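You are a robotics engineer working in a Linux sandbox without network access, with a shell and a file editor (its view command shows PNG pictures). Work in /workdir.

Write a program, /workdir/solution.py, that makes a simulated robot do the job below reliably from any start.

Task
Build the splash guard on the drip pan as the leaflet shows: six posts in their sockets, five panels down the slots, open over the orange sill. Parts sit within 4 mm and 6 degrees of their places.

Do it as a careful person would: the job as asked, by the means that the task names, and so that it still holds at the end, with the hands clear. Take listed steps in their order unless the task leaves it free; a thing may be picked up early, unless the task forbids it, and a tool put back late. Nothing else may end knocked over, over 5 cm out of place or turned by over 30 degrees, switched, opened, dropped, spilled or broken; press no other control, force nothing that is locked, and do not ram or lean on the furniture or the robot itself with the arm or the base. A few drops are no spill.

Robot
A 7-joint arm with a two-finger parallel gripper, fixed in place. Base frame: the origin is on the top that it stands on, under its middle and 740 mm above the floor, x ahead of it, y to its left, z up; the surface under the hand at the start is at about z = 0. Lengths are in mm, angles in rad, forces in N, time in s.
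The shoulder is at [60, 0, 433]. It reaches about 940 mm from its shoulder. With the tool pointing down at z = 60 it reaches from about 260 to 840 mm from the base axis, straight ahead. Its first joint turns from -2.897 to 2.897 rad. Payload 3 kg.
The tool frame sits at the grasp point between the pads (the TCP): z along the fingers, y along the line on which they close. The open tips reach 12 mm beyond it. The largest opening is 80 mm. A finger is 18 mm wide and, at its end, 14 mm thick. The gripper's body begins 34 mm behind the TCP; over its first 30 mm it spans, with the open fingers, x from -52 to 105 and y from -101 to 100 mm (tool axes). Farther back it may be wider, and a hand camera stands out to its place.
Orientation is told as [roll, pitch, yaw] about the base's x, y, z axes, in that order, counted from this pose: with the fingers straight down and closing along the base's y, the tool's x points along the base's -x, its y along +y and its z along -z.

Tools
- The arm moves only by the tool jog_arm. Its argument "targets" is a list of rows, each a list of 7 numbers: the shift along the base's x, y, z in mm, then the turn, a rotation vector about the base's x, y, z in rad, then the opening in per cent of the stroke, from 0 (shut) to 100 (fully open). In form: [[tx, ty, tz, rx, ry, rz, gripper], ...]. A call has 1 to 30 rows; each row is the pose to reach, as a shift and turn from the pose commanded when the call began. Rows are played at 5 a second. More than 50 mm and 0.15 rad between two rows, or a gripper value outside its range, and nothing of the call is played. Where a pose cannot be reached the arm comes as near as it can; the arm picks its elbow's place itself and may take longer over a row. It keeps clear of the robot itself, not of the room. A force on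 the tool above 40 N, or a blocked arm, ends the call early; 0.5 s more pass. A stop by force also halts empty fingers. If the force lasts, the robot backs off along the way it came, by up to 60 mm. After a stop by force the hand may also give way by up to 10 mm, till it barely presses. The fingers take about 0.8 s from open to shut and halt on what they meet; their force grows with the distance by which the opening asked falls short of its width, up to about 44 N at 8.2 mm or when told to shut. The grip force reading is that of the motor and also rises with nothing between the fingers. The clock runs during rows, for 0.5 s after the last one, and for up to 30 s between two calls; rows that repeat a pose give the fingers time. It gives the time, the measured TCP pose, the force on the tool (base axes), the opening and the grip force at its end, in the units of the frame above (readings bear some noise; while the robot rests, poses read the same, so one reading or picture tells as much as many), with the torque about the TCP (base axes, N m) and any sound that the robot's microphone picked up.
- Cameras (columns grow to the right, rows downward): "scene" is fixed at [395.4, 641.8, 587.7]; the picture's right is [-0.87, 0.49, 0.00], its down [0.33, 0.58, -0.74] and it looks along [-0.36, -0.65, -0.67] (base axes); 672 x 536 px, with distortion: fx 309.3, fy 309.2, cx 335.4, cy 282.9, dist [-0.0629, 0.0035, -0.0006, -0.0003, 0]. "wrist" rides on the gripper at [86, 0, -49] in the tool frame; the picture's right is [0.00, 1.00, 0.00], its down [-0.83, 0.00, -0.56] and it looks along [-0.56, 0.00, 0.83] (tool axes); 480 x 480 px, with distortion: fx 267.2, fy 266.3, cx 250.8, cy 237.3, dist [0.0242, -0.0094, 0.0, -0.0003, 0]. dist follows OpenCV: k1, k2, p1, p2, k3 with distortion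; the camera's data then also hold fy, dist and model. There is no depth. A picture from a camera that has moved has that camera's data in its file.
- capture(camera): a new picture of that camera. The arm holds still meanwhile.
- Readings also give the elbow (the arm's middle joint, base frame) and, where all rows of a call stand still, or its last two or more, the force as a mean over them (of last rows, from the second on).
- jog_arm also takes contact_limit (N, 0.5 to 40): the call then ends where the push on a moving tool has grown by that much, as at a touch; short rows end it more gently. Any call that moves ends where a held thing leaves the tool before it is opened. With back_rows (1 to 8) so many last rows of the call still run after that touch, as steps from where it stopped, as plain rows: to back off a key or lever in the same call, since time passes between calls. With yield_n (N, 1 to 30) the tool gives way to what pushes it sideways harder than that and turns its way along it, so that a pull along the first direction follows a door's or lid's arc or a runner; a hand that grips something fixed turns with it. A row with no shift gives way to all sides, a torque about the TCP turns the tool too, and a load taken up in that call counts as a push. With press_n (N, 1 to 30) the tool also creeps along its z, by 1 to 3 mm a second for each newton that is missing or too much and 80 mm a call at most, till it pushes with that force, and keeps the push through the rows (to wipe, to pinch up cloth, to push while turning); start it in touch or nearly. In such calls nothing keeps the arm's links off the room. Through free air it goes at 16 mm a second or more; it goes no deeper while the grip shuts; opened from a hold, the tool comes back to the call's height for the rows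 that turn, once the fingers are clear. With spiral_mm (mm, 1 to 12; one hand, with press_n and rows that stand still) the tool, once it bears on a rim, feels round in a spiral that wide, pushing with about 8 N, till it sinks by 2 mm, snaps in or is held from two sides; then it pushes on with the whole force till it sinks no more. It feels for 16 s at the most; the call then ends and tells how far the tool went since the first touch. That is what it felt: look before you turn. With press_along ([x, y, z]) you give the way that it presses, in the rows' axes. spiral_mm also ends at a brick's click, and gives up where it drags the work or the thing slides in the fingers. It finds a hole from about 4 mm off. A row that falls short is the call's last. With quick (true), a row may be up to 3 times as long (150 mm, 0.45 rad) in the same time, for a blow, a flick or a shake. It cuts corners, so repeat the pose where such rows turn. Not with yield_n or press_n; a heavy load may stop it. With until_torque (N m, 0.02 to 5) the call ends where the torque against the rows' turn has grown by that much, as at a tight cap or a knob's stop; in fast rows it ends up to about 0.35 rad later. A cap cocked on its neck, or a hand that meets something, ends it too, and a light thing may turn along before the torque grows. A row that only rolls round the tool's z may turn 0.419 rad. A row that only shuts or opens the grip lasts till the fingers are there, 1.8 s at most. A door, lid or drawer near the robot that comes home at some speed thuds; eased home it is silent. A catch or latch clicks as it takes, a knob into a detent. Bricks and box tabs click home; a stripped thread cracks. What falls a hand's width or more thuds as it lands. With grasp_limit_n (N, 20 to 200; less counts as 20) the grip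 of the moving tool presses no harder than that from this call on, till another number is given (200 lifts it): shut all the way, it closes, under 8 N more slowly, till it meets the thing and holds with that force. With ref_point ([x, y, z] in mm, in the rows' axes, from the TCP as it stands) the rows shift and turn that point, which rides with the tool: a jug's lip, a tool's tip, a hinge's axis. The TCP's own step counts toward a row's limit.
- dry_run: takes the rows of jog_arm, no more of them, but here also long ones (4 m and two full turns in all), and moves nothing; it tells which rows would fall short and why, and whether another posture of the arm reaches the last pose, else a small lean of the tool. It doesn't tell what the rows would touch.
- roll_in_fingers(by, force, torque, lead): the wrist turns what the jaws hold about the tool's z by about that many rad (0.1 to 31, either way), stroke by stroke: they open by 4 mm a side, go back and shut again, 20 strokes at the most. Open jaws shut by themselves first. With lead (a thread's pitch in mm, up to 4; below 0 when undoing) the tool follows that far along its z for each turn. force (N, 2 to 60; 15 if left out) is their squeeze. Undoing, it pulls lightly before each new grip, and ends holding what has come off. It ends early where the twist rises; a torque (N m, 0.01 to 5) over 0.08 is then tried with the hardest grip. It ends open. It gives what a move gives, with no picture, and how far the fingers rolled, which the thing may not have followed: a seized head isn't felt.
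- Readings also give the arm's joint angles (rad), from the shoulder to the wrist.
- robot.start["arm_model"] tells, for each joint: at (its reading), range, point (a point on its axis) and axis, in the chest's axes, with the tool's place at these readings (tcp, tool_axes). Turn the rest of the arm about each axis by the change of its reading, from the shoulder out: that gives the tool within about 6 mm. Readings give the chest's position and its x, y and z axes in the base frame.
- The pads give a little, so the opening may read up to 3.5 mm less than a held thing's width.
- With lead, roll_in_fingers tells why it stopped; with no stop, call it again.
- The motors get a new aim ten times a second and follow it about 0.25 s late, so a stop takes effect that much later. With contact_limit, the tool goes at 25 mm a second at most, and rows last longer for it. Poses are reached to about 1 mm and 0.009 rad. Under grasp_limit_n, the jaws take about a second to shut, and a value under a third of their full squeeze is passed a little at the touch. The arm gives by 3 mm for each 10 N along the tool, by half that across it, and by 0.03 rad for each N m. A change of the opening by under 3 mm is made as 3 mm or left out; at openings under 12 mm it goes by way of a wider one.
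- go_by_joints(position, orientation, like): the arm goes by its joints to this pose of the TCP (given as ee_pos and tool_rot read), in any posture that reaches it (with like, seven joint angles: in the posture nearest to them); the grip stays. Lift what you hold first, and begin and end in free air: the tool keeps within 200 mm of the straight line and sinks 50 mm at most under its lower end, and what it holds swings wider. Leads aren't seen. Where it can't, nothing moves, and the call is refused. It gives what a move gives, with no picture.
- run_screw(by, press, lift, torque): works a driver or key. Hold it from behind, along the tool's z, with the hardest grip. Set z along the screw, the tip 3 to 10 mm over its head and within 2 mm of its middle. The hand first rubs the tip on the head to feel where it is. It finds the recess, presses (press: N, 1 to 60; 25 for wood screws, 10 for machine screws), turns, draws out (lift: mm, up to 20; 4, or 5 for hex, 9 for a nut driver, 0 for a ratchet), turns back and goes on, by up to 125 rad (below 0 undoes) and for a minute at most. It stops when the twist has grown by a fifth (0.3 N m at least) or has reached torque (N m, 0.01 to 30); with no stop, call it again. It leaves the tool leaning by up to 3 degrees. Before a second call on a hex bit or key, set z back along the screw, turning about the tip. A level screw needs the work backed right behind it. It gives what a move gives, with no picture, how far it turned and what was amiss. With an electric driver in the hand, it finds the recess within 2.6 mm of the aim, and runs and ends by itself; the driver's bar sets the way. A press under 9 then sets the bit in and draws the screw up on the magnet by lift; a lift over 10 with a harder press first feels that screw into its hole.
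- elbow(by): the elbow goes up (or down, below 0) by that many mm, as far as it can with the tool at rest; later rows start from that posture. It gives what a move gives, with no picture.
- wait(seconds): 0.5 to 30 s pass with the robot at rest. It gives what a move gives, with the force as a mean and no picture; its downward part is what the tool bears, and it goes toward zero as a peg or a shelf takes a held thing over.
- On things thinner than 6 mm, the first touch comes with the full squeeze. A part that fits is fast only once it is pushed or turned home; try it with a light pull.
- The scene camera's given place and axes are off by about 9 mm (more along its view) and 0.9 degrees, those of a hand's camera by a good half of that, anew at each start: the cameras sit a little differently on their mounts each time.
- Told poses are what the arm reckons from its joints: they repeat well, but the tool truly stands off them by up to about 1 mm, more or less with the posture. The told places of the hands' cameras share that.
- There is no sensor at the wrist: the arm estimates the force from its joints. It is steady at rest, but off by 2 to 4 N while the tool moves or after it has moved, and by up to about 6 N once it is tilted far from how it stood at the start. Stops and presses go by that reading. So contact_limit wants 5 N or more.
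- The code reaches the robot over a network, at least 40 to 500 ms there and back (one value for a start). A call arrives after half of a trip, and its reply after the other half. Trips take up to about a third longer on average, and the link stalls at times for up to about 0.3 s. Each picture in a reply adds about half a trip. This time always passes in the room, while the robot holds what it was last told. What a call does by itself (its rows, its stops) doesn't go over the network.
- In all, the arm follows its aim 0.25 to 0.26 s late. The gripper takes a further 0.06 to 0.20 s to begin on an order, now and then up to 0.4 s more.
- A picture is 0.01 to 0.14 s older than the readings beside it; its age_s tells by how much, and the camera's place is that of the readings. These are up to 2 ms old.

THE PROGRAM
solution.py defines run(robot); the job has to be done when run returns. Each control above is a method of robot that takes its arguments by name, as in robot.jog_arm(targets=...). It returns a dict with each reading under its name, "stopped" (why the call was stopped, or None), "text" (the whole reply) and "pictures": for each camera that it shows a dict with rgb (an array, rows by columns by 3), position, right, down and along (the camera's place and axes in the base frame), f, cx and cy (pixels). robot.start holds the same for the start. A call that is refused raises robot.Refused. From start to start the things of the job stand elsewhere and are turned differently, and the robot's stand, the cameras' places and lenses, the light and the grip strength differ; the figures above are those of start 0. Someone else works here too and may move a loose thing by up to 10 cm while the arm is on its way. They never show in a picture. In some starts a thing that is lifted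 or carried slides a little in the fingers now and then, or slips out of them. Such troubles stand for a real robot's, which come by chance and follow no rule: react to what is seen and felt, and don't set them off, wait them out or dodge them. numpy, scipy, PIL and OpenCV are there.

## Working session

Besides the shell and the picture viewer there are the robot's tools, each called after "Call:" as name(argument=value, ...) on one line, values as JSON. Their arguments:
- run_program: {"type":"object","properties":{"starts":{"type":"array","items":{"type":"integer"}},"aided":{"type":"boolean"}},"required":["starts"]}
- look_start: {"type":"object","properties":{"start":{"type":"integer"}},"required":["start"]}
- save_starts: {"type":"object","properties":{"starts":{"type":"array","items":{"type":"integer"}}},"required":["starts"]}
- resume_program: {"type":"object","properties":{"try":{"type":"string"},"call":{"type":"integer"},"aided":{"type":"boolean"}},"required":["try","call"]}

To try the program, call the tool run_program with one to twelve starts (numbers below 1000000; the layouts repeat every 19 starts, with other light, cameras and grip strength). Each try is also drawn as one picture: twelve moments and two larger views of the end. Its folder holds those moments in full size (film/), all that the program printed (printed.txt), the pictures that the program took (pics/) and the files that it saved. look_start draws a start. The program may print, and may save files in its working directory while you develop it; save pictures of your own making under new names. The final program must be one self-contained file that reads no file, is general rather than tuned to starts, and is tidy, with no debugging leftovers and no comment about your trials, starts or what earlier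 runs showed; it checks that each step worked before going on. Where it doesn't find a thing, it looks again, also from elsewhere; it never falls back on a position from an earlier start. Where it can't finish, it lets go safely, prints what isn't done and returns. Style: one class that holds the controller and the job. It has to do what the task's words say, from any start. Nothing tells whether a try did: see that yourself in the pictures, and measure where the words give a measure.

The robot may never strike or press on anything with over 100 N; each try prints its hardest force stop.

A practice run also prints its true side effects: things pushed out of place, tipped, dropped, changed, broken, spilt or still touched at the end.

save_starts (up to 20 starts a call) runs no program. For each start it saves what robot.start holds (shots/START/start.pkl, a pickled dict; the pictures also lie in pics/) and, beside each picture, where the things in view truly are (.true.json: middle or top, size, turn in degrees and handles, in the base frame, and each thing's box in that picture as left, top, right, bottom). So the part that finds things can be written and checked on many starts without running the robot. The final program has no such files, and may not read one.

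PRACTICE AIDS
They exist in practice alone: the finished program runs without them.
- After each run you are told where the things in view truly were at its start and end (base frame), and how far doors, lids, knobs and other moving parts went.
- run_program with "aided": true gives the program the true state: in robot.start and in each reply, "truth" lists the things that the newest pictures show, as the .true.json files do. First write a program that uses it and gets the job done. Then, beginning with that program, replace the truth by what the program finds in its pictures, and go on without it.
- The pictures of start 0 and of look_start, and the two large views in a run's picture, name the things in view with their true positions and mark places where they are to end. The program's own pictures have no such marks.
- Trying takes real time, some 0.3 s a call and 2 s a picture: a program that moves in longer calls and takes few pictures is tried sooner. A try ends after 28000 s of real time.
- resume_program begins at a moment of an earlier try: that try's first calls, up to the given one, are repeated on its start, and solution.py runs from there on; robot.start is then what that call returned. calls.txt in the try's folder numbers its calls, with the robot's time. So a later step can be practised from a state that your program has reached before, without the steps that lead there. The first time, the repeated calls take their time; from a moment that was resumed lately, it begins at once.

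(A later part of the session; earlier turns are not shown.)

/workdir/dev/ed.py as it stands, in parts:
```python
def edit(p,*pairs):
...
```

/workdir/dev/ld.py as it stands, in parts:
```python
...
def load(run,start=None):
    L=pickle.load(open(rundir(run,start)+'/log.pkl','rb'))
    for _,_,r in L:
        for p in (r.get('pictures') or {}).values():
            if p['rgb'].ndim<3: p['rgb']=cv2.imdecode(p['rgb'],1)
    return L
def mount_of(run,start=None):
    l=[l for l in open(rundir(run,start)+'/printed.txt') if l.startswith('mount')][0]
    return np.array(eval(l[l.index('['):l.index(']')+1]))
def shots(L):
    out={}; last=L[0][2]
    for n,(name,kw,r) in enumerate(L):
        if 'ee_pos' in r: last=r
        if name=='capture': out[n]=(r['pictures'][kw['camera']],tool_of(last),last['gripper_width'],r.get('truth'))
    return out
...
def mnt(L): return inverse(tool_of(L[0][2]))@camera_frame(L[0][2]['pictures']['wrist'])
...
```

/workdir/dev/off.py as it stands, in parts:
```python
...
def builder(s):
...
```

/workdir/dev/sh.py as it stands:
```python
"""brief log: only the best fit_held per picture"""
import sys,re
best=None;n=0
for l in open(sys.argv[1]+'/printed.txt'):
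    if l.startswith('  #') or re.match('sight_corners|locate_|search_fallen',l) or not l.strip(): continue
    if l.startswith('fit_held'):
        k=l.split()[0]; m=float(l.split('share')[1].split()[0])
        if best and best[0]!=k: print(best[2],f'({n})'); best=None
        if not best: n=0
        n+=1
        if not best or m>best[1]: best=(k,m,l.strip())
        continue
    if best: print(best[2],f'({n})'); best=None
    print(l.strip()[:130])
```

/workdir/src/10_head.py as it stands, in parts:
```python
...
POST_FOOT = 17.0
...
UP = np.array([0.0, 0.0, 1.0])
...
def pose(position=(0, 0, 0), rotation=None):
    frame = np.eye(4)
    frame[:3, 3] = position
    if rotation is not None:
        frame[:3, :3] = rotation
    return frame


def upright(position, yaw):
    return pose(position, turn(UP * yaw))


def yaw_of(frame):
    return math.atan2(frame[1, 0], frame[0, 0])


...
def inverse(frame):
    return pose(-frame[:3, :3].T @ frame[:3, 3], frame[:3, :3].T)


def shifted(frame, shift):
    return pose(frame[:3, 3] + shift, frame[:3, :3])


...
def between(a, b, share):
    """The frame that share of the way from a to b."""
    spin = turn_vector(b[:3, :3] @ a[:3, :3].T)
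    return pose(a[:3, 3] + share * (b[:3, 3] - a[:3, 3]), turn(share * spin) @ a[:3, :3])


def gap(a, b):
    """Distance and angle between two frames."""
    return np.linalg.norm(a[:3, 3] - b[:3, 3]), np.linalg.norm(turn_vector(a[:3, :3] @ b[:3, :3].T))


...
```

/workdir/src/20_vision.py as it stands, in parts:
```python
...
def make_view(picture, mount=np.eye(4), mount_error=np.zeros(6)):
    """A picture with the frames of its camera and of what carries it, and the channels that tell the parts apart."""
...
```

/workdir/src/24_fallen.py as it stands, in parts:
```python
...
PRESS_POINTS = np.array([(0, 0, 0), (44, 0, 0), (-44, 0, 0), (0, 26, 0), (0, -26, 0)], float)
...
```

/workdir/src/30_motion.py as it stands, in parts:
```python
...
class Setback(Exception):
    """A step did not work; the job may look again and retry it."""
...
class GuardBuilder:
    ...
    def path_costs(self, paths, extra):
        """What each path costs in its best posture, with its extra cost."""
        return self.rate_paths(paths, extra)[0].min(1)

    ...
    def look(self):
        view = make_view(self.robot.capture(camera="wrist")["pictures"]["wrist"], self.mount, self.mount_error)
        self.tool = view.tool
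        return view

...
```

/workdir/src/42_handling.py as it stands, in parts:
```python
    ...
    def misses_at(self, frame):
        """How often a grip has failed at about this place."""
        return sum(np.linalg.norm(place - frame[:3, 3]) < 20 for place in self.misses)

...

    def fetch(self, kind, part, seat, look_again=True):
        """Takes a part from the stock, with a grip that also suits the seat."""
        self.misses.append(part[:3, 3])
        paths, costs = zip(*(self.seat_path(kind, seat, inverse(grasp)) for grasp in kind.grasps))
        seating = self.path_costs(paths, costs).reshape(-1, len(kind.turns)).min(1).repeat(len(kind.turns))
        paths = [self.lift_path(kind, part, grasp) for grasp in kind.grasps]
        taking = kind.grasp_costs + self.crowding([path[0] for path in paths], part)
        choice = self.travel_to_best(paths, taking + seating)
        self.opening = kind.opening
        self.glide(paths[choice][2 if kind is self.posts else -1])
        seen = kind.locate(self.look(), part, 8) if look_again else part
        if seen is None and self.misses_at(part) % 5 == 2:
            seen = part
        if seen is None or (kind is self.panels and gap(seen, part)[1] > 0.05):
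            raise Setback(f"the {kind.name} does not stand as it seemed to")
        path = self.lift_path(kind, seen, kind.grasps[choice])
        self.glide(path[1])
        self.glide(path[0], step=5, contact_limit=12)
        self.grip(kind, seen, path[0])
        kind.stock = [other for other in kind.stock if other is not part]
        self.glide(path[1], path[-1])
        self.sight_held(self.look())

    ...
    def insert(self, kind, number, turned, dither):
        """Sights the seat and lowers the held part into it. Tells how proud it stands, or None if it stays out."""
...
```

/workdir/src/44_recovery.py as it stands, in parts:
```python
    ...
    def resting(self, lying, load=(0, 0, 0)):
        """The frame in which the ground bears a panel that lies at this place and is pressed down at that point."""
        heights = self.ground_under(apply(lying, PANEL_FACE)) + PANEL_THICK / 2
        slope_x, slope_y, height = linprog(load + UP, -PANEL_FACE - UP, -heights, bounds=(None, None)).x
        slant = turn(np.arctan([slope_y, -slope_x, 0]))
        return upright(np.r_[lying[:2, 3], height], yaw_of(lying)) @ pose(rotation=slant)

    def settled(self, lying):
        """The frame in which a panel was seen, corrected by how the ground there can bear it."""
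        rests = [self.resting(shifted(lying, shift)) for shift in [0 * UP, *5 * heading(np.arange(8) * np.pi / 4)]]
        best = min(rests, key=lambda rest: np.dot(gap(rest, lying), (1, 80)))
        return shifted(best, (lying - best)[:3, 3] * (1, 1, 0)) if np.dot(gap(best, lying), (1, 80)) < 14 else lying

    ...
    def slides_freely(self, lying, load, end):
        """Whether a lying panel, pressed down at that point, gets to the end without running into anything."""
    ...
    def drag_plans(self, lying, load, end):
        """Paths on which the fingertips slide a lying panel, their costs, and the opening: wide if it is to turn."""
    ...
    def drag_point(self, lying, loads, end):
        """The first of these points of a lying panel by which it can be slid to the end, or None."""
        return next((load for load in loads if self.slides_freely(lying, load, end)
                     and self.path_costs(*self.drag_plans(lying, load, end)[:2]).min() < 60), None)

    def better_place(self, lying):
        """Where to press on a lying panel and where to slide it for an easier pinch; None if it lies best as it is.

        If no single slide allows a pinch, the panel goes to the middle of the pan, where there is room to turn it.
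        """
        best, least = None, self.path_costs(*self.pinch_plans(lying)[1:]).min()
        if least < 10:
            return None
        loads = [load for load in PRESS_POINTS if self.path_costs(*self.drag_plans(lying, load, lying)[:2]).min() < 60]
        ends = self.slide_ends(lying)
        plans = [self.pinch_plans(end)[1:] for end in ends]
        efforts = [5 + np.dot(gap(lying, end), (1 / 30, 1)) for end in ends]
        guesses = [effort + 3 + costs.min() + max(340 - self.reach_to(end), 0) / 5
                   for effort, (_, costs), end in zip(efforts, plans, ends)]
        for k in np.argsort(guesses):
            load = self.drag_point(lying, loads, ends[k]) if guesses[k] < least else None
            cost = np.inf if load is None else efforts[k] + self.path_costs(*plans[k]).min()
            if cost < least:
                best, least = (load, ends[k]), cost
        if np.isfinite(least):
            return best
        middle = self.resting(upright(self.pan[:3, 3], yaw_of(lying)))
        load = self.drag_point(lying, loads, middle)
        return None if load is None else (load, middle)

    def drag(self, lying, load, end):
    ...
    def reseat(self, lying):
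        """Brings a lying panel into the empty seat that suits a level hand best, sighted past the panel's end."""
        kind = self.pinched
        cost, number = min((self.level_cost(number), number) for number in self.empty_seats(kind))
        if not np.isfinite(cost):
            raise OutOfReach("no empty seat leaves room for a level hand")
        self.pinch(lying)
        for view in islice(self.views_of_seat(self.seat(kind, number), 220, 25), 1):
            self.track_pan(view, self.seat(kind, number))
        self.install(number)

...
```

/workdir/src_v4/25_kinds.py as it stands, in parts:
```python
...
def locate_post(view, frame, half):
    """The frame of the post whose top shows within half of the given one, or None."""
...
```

View /tmp/a.png

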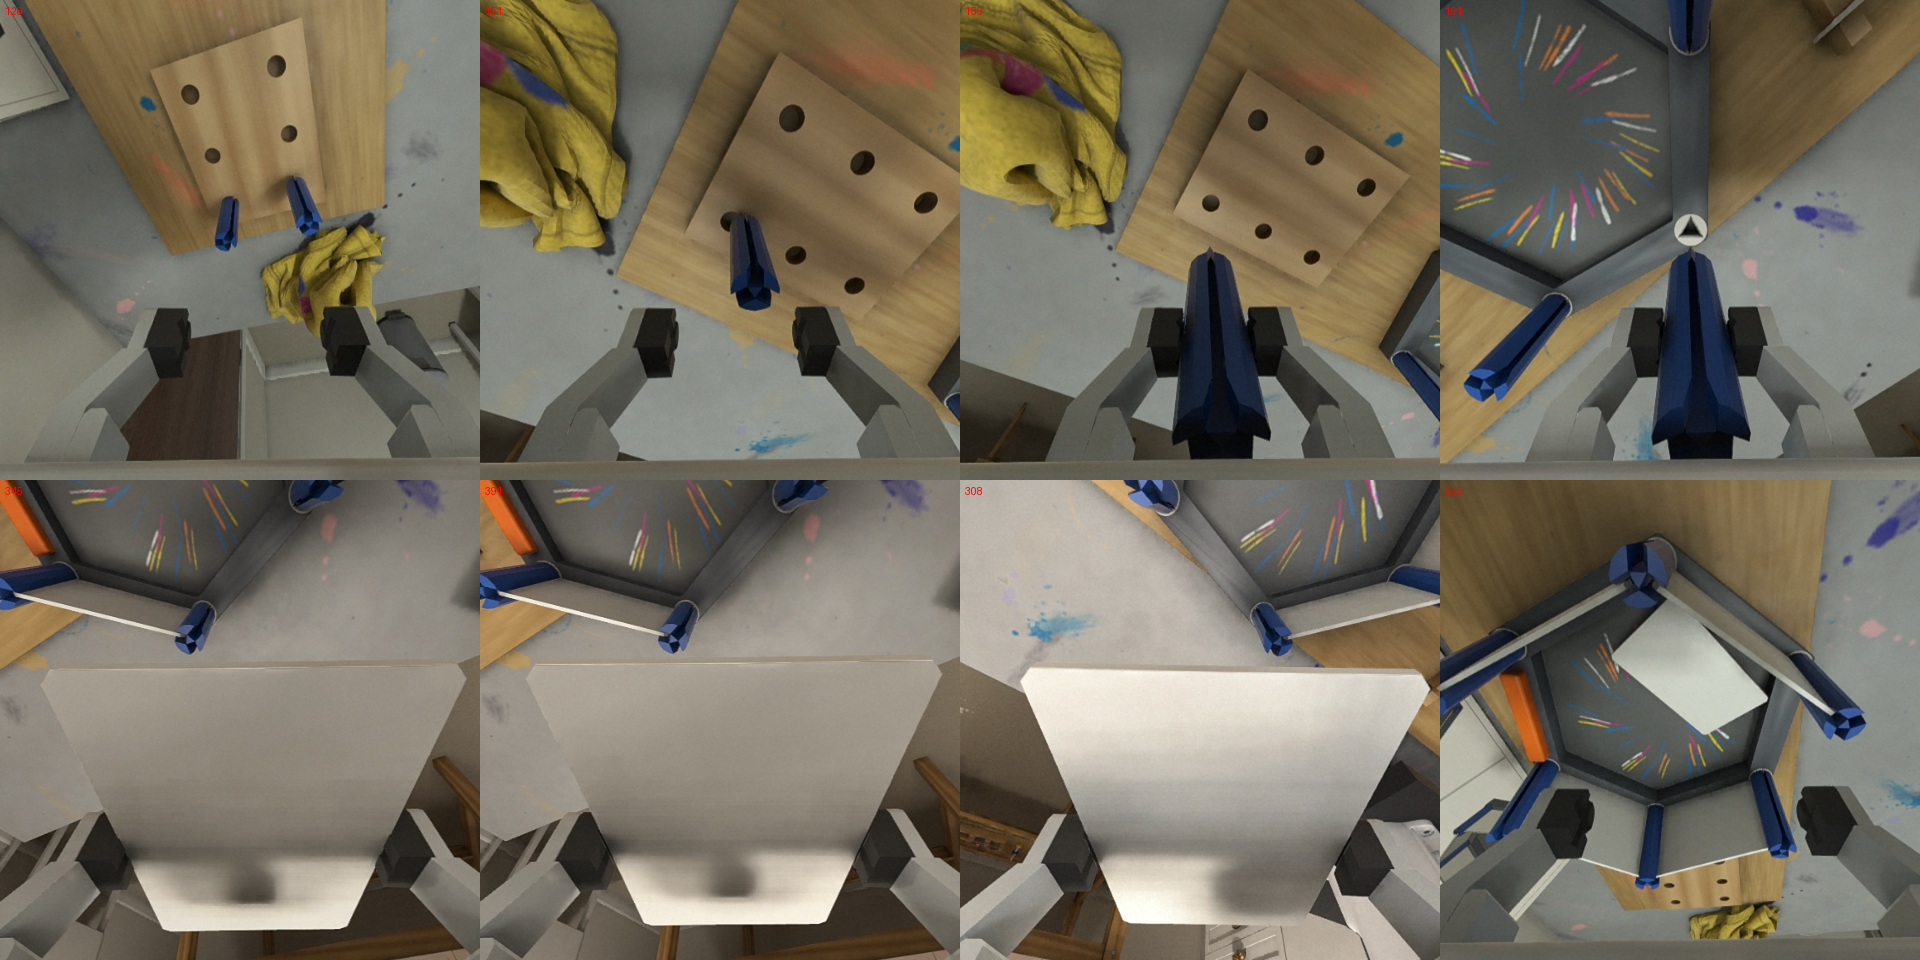

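```bash
cd /workdir && cat src/23_held.py
```

```text
# ---------------------------------------------------------------- a part in the fingers
# A silhouette is a list of features that count equally; a feature is a list of edges that all have to show.

def post_silhouette(eye):
    """A post as seen from above and aside: its flanks, the near rim of its shoulder and its top."""
    facing = math.atan2(eye[1], eye[0])
    grazing = math.acos(min(POST_RADIUS / np.hypot(*eye[:2]), 1.0))
    flanks = [segment(POST_RADIUS * heading(angle) - 28 * UP, POST_RADIUS * heading(angle) - (POST_BODY - 2) * UP,
                      heading(angle), 14) for angle in (facing - grazing, facing + grazing)]
    angles = facing + np.linspace(-1.15, 1.15, 25)
    shoulder = arc(POST_RADIUS, angles[np.abs((angles + np.pi / 3) % (2 * np.pi / 3) - np.pi / 3) > 0.36], -POST_BODY)
    return [[np.concatenate(flanks)], [shoulder], [POST_TOP[::2]]]


def panel_silhouette(eye):
    """A panel as seen from in or just beside its plane: its long sides, its ends, its narrow faces and their bends.

    Where the eye is far enough aside to see a face, the far rim bounds the panel on that side.
    """
    def bearings(points):
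        return np.arctan2(points[:, 0] - eye[0], eye[2] - points[:, 2])

    def flank(chain, outward, wanted):
        rim = np.concatenate([np.linspace(a, b, 50) for a, b in zip(chain, chain[1:])])
        points, ahead = (np.stack([np.interp(wanted + step, bearings(rim), coordinate) for coordinate in rim.T], 1)
                         for step in (0, 0.005))
        tangents = (ahead - points) / np.linalg.norm(ahead - points, axis=1, keepdims=True)
        return outline(points + outward * PANEL_THICK / 2, tangents, outward)

    def flanks(chain, *span):
        return [flank(near, -side, np.linspace(*span)), flank(chain, side, np.linspace(*span))]

    def across(corner):
        return segment(corner - 0.8 * side, corner + 0.8 * side, (1, 0, 0), 3)

    half = np.array([(EDGE_HALF, 0, -PANEL_HEIGHT), (PANEL_LENGTH / 2, 0, PANEL_CHAMFER - PANEL_HEIGHT),
                     (PANEL_LENGTH / 2, 0, -PANEL_CHAMFER), (EDGE_HALF, 0, 0)])
    corners, side = np.vstack([half * (-1, 1, 1), half[::-1]]), np.array([0.0, math.copysign(1, eye[1]), 0.0])
    start, end = bearings(corners).argmin(), bearings(corners).argmax()
    near, far = corners[start:end + 1], corners[np.arange(start, end - len(corners) - 1, -1)]
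    bound, (first, last) = far if eye @ side > PANEL_THICK / 2 else near, bearings(near[[0, -1]])
    bends = [across(corner) for corner in near[1:-1] if np.linalg.norm(corner - eye) < 110]
    return [flanks(bound, first + 0.05, last - 0.05, 24),
            flanks(bound, first + 0.012, first + 0.04, 4) + [across(near[0])],
            flanks(bound, last - 0.04, last - 0.012, 4) + [across(near[-1])],
            *([np.concatenate(edges)] for edges in (bends, flanks(near, first + 0.05, last - 0.05, 24)) if edges)]


def face_silhouette(eye):
    """The face that a panel turns to the eye."""
    face = shifted(PANEL_LYING, (0, np.sign(eye[1]) * PANEL_THICK / 2, 0))
    return [[moved(face, edge)] for edge in (np.concatenate(PANEL_RIM[::2]), PANEL_RIM[1], PANEL_RIM[3])]


def fit_held(view, kind, held):
    """A part's frame in the tool's after it may have slid between the pads, and how clearly (0 to 1) it shows there."""
    image = np.log(cv2.GaussianBlur(view.rgb, (0, 0), 0.8) + 15)
    features = [[moved(held, edge) for edge in feature]
                for feature in kind.silhouette(apply(inverse(view.tool @ held), view.frame[:3, 3]))]
    features = features[:1] + [feature for feature in features[1:]
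                               if in_picture(view, project(view, apply(view.tool, feature[-1][:, 0])), 6).any()]
    edges = [edge for feature in features for edge in feature]
    edge, spread = np.concatenate(edges), np.array(kind.slack)

    def marks(slides, reach):
        spins, shifts = view.tool[:3, :3] @ turn(slides[:, 3:]), apply(view.tool, slides[:, :3])
        on, along = (project(view, points @ spins.transpose(0, 2, 1) + shifts[:, None])
                     for points in (edge[:, 0], edge[:, 0] + 0.1 * edge[:, 1]))
        across = reach * (along - on)[..., ::-1] * (1, -1) / (np.linalg.norm(along - on, axis=2, keepdims=True) + 1e-9)
        steps = np.linalg.norm(sample(image, on - across) - sample(image, on + across), axis=2)
        means = edge_means(steps / (steps + kind.contrast), edges)
        return np.minimum.reduceat(means, np.cumsum([0] + [len(feature) for feature in features[:-1]]), axis=1).mean(1)

    random, kept = np.random.default_rng(0), np.zeros((1, 6))
    for width, count, reach in ((1.0, 16000, 3.0), (0.25, 6000, 2.5), (0.1, 3000, 2.0),
                                (0.04, 1500, 1.5), (0.02, 1000, 1.5)):
        scatter = width * spread * random.normal(size=(count, 6)) * random.uniform(0.1, 1.3, (count, 1))
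        trials = np.vstack([kept, kept[random.integers(len(kept), size=count)] + scatter])
        kept = trials[np.argsort(0.05 * np.linalg.norm(trials / spread, axis=1) - marks(trials, reach))[:50]]
    tool, _ = fit_edges(view, view.rgb, edge, nudged(view.tool, kept[0]),
                        (0.7, 0.5, 0.7, 0.01, 0.007, 0.004), (1.5,), 1.2)
    return inverse(view.tool) @ tool @ held, marks(kept[:1], 1.5)[0]
```

```bash
cd /workdir && python3 - <<'EOF'
import sys; sys.path.insert(0,'dev')
from ed import edit
edit('src/44_recovery.py',('number), 220, 25), 1)','number), 260, 35), 1)'))
edit('src/42_handling.py',('''        seen = kind.locate(self.look(), part, 8) if look_again else part
        if seen is None and self.misses_at(part) % 5 == 2:
            seen = part
        if seen is None or (kind is self.panels and gap(seen, part)[1] > 0.05):
            raise Setback(f"the {kind.name} does not stand as it seemed to")
''','''        seen = self.sight_standing(kind, part) if look_again else part
'''),
('''    def fetch(self, kind''','''    def sight_standing(self, kind, part):
        """The exact frame of a part of the stock, from close by. If it fails to show twice, the rough one has to do."""
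        view = self.look()
        seen = kind.locate(view, part, 8)
        if seen is None and kind is self.posts:     # it may stand on its foot, beside its hole
            seen = kind.locate(view, shifted(part, POST_FOOT * UP), 25)
        if seen is None and self.misses_at(part) % 5 == 2:
            return part
        if seen is None or (kind is self.panels and gap(seen, part)[1] > 0.05):
            raise Setback(f"the {kind.name} does not stand as it seemed to")
        return seen

    def fetch(self, kind'''))
EOF
python3 dev/wrap.py; cat > /tmp/t.py <<'EOF'
exec(open('/workdir/dev/ld.py').read())
L=load(85,145); S=shots(L); board=upright((529,83,0),np.radians(-135))
for n in (121,151):
    v=make_view(S[n][0],mnt(L),mount_of(85,145)); p=locate_post(v,board@pose((-371,-46.3,128)),25)
    print(p[:3,3],np.degrees(yaw_of(p)),[(t['centre'],t['yaw'],t['tilt']) for t in S[n][3] if 'post' in t['name']][:3])
EOF
python3 /tmp/t.py; cat dev/t_inpan.py | head -40; cat dev/slips.py | head -30
```

```text
[752.18 370.34 128.  ] -134.28371860655034 [([752.0, 370.0, 77.0], -135.0, 0), ([608.0, 138.0, 66.0], 153.0, 0), ([615.0, 3.0, 66.0], -147.0, 0)]
[751.95 370.49 128.  ] -134.6848244312413 [([752.0, 370.0, 77.0], -135.0, 0), ([608.0, 138.0, 66.0], 153.0, 0), ([615.0, 3.0, 66.0], -147.0, 0)]
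exec(open('/workdir/dev/off.py').read())
b,posts,panels=builder(1024%19); b.posts.stock=b.panels.stock=[]; b.posts.placed.update(range(6)); b.panels.placed.update(range(4))
print(b.pan[:3,3],np.degrees(yaw_of(b.pan)))
for yaw in range(0,180,10):
    row=[]
    for off in ((0,0),(0,8),(0,-8),(0,16),(0,-16),(15,0),(-15,0)):
        e=b.resting(b.pan@upright((0,0,0),np.radians(yaw))@pose((*off,0))); w,p,c=b.pinch_plans(e)
        row.append(f'{c.min():5.1f}/{b.path_costs(p,c).min():5.1f}')
    e=b.resting(b.pan@upright((0,0,0),np.radians(yaw)))
    print(yaw,*row,' twist',[round(b.path_costs(*b.drag_plans(e,PRESS_POINTS[0],e@upright((0,0,0),a))[:2]).min()) if np.isfinite(b.path_costs(*b.drag_plans(e,PRESS_POINTS[0],e@upright((0,0,0),a))[:2]).min()) else None for a in (-.5,.5)])
exec(open('/workdir/dev/ld.py').read())
import os
for d in sorted(glob.glob('/workdir/runs/*/log.pkl')):
    if int(d.split('/')[3][:3])<int(sys.argv[1]): continue
    try: L=pickle.load(open(d,'rb'))
    except Exception as e: continue
    w=None; t0=0; g=0
    for n,(name,kw,r) in enumerate(L):
        if 'gripper_width' not in r: continue
        if w is not None and w>1.5 and r['gripper_width']<1.0 and w<26 or (w is not None and 22<w<25.5 and r['gripper_width']<21.5) or 'left' in str(r.get('stopped')) :
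            print(d.split('/')[3],n,name,'grip#',g,f"w {w:.1f}->{r['gripper_width']:.1f} dt {r['time']-t0:.1f}",np.array(r['ee_pos']).round(0),'moved',(np.array(r['ee_pos'])-p0).round(0),str(r.get('stopped'))[:30])
        if w is not None and w>25.5 and r['gripper_width']<25.5: t0=r['time']; p0=np.array(r['ee_pos']); g+=1
        if w is None: p0=np.array(r['ee_pos'])
        w=r['gripper_width']
```

```bash
cd /workdir && cat dev/off.py; cat > /tmp/t.py <<'EOF'
exec(open('/workdir/dev/off.py').read())
b,posts,panels=builder(145%19); b.posts.stock=b.panels.stock=[]; b.posts.placed.update(range(6)); b.panels.placed.update((0,1,3,4))
print(b.pan[:3,3],np.degrees(yaw_of(b.pan)))
ly=b.settled(pose((439.7,66,27),Rotation.from_euler('xyz',[11.7,3.9,79.6],degrees=True).as_matrix())); print(inverse(b.pan)@ly)
for load in PRESS_POINTS:
    p,c,_=b.drag_plans(ly,load,ly); print(load,min(c),b.path_costs(p,c).min())
    mid=b.resting(upright(b.pan[:3,3],yaw_of(ly))); p,c,_=b.drag_plans(ly,load,mid); print('   mid',b.slides_freely(ly,load,mid),min(c))
print(b.better_place(ly))
EOF
python3 /tmp/t.py
```

```text
"""offline planner harness"""
import pickle,sys,glob,json,os
os.environ['OMP_NUM_THREADS']='1'; os.environ['OPENBLAS_NUM_THREADS']='1'
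exec(''.join(open(f).read() for f in sorted(glob.glob('/workdir/src/[1234]*.py'))))
np.set_printoptions(suppress=True,precision=2,linewidth=200)
def truth(s):
    T={}
    cur=None
    for l in open('/workdir/truth.txt'):
        if l.startswith('=='): cur=int(l.split()[1]); continue
        if cur!=s: continue
        name=l[:l.index('[')].strip(); p=eval(l[l.index('['):l.index(']')+1]); yaw=float(l.split(']')[-1].split()[0])
        T.setdefault(name,[]).append((np.array(p),np.radians(yaw)))
    return T
def builder(s):
    st=pickle.load(open(f'/workdir/shots/{s}/start.pkl','rb'))
    b=GuardBuilder(Record(start=st,Refused=KeyError)); T=truth(s)
    p,y=T.get('rd kit board',[(np.array([433,-315,0.]),np.pi) if s==4 else (np.array([529,83,0.]),np.radians(-135))])[0]; b.board=upright(p*(1,1,0),y)
    b.board_doubt=0.
    p,yp=T['nal drip pan'][0]; b.pan=upright(np.r_[p[:2],34],yp+np.radians(300))
    posts=[b.board@upright((x,yy,111),np.radians(25*(3*j+i))) for j,yy in enumerate((-50,40)) for i,x in enumerate((-370,-305,-240))]
    panels=[b.board@pose((300,yy,88)) for yy in range(-100,93,48)]
    return b,posts,panels
[494.  64.  34.] -27.000000000000018
[[ -0.29  -0.93   0.21 -49.29]
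 [  0.96  -0.28   0.06 -22.87]
 [  0.     0.22   0.98  -9.5 ]
 [  0.     0.     0.     1.  ]]
[0. 0. 0.] inf inf
   mid True inf
[44.  0.  0.] inf inf
   mid True inf
[-44.   0.   0.] inf inf
   mid True inf
[ 0. 26.  0.] inf inf
   mid True inf
[  0. -26.   0.] 1.4882001471229038 5.9956977793644315
   mid True inf
None
```

```bash
cd /workdir && python3 - <<'EOF'
import sys; sys.path.insert(0,'dev')
from ed import edit
edit('src/44_recovery.py',('''        middle = self.resting(upright(self.pan[:3, 3], yaw_of(lying)))
        load = self.drag_point(lying, loads, middle)
        return None if load is None else (load, middle)
''','''        for share in (1.0, 0.5, 0.25):
            end = self.resting(between(lying, upright(self.pan[:3, 3], yaw_of(lying)), share))
            load = self.drag_point(lying, loads, end)
            if load is not None:
                return load, end
        return None
'''),('the panel goes to the middle of the pan, where there is room to turn it.',"the panel goes towards the pan's middle, where there is room to turn it."))
EOF
python3 dev/wrap.py; python3 /tmp/t.py | tail -5; python3 dev/mk.py 85 145 356
```

```text
   mid True inf
(array([  0., -26.,   0.]), array([[  0.18,  -0.98,   0.  , 466.85],
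       [  0.98,   0.18,   0.  ,  65.  ],
       [  0.  ,   0.  ,   1.  ,  15.5 ],
       [  0.  ,   0.  ,   0.  ,   1.  ]]))
DROPS=[]
STOP=99
RESUME=((529.0, 83.0, -135.0),(495.0, 65.0, 33.0),[-2.3469, 7.0719, -1.9832, -0.0021, 0.004, 0.0082],[0, 5, 1, 4, 2, 3],[0, 4, 3, 1])
```

Call:
resume_program(try="085_start145", call=356, aided=true)

```text
start 145: the program ran to its end; ended at 1022 s after 170 calls; force stops 0; side effects: none; picture: runs/086_start145/film.png
truly, at the start (base frame, mm): hexagonal drip pan middle [494.0, 64.0, 27.0], turned 33.0 degrees; slotted corner post middle [755.0, 380.0, 60.0], turned -135.0 degrees; slotted corner post middle [709.0, 334.0, 60.0], turned -110.0 degrees; slotted corner post middle [663.0, 288.0, 60.0], turned -85.0 degrees; slotted corner post middle [819.0, 317.0, 60.0], turned -60.0 degrees; slotted corner post middle [773.0, 271.0, 60.0], turned -35.0 degrees; slotted corner post middle [727.0, 225.0, 60.0], turned -10.0 degrees; guard panel middle [246.0, -58.0, 48.0], turned -135.0 degrees; guard panel middle [280.0, -92.0, 48.0], turned -135.0 degrees; guard panel middle [314.0, -126.0, 48.0], turned -135.0 degrees; guard panel middle [348.0, -160.0, 48.0], turned -135.0 degrees; guard panel middle [382.0, -194.0, 48.0], turned -135.0 degrees; splash guard kit board middle [529.0, 83.0, 14.0], turned -135.0 degrees; splash guard leaflet middle [718.0, -106.0, 133.0], turned -135.0 degrees
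truly, at the end (base frame, mm): hexagonal drip pan middle [495.0, 65.0, 27.0], turned 33.0 degrees; slotted corner post middle [374.0, 127.0, 66.0], turned 153.0 degrees; slotted corner post middle [609.0, 138.0, 66.0], turned 153.0 degrees; slotted corner post middle [615.0, 3.0, 66.0], turned -147.0 degrees; slotted corner post middle [488.0, 200.0, 66.0], turned 93.0 degrees; slotted corner post middle [381.0, -8.0, 66.0], turned -146.0 degrees; slotted corner post middle [501.0, -70.0, 66.0], turned -87.0 degrees; guard panel middle [549.0, 169.0, 72.0], turned -27.0 degrees; guard panel middle [432.0, 164.0, 72.0], turned 33.0 degrees; guard panel middle [378.0, 59.0, 72.0], turned -87.0 degrees; guard panel middle [441.0, -39.0, 72.0], turned 153.0 degrees; guard panel middle [612.0, 70.0, 72.0], turned -87.0 degrees; splash guard kit board middle [529.0, 83.0, 14.0], turned -135.0 degrees; splash guard leaflet middle [718.0, -106.0, 133.0], turned -135.0 degrees
```

```bash
cd /workdir && python3 dev/sh.py runs/086_start145
```

```text
find_pan@3 [-0.2, 0.4, 0.0] [0.0, 0.0, -0.2]
inspect@3 {0, 1, 2, 3, 4, 5} {0, 1, 3, 4}
survey_rack@8 []
drag@50 w=0.0
survey_rack@57 []
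drag@79 w=0.0
survey_rack@87 []
drag@106 w=60.1
survey_rack@111 []
deepen@146 w=78.8
fit_held@147 top [0.1, 0.5, 0.4] low [-0.0, 0.5, 0.3] share 0.77 tilt -90 x -0 (1)
pinch@147 w=78.8
fit_held@154 top [0.4, 0.1, 1.6] low [0.4, 0.1, 1.8] share 0.69 tilt 169 x 0 (1)
insert@156 proud 49.4
lower@166 press 2.0
install@168 == panel 2
find_pan@170 [-1.3, -0.1, 0.0] [0.0, 0.0, -0.2]
inspect@170 {0, 1, 2, 3, 4, 5} {0, 1, 2, 3, 4}
The splash guard is built.
cpu 156
```

```bash
cd /workdir && python3 dev/wrap.py; cat src/*.py > solution.py && python3 -c "import ast;ast.parse(open('solution.py').read())" && wc -l solution.py && grep -n -i -E "truth|open\(|imwrite|pickle|debug|start [0-9]|trial" solution.py | head -20; cp solution.py final_v5.py; cp -r src src_v5; cat dev/check.py
```

```text
2028 solution.py
360:        def misses(trial):
361:            seen = project(view, apply(nudged(frame, trial * spread), edge[:, 0]))
362:            return ((seen - pixels) * normals).sum(1) + trial[6] * spread[6]
364:        def residuals(trial):
365:            miss = misses(trial)[found] / 0.5
367:            return np.r_[np.sign(miss) * scale * np.sqrt(np.log1p((miss / scale) ** 2)), trial]
460:    def place(trial):
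462:            view.frame = nudged(view.told, trial[:6] * spread[:6])
463:        return nudged(frame, trial[6:12] * spread[6:12])
465:    def centre_misses(trial):
466:        pan = place(trial)
470:    def edges(trial):
471:        pan = place(trial)
474:    def edge_misses(trial):
475:        return [((project(view, edge[:, 0]) - pixels) * normals).sum(1)[found] + trial[12] * spread[12]
476:                for (view, edge), (pixels, normals, found) in zip(edges(trial), seen)]
478:    change = least_squares(lambda trial: np.concatenate(centre_misses(trial) + [0.5 * trial]), np.zeros(len(spread)),
482:        change = least_squares(lambda trial: np.concatenate(edge_misses(trial) + [0.3 * trial]), change,
671:        trials = np.vstack([kept, kept[random.integers(len(kept), size=count)] + scatter])
672:        kept = trials[np.argsort(0.05 * np.linalg.norm(trials / spread, axis=1) - marks(trials, reach))[:50]]
"""stdin: per line 'start panx pany panyaw | x y z yaw ... (6 posts, 5 panels)'"""
import sys,numpy as np
for l in sys.stdin:
    if not l.strip(): continue
    a,b=l.split('|'); s,px,py,yw=map(float,a.split()); P=np.array(b.replace(';',' ').split(),float).reshape(-1,4)
    ang=yw+300+60*np.arange(6); S=px+1j*py+135*np.exp(1j*np.radians(ang)); M=(S[:-1]+S[1:])/2
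    out=[]
    for parts,seats,yaws,sym,z in ((P[:6],S,ang,120,66),(P[6:],M,ang[:-1]+120,180,72)):
        D=np.abs((parts[:,0]+1j*parts[:,1])[:,None]-seats); k=D.argmin(1)
        out.append(f"{len(set(k))} seats, {np.hypot(D.min(1),parts[:,2]-z).max():.1f} mm, {np.abs((parts[:,3]-yaws[k]+sym/2)%sym-sym/2).max():.0f} deg")
    print(int(s),'posts:',out[0],'| panels:',out[1])
```

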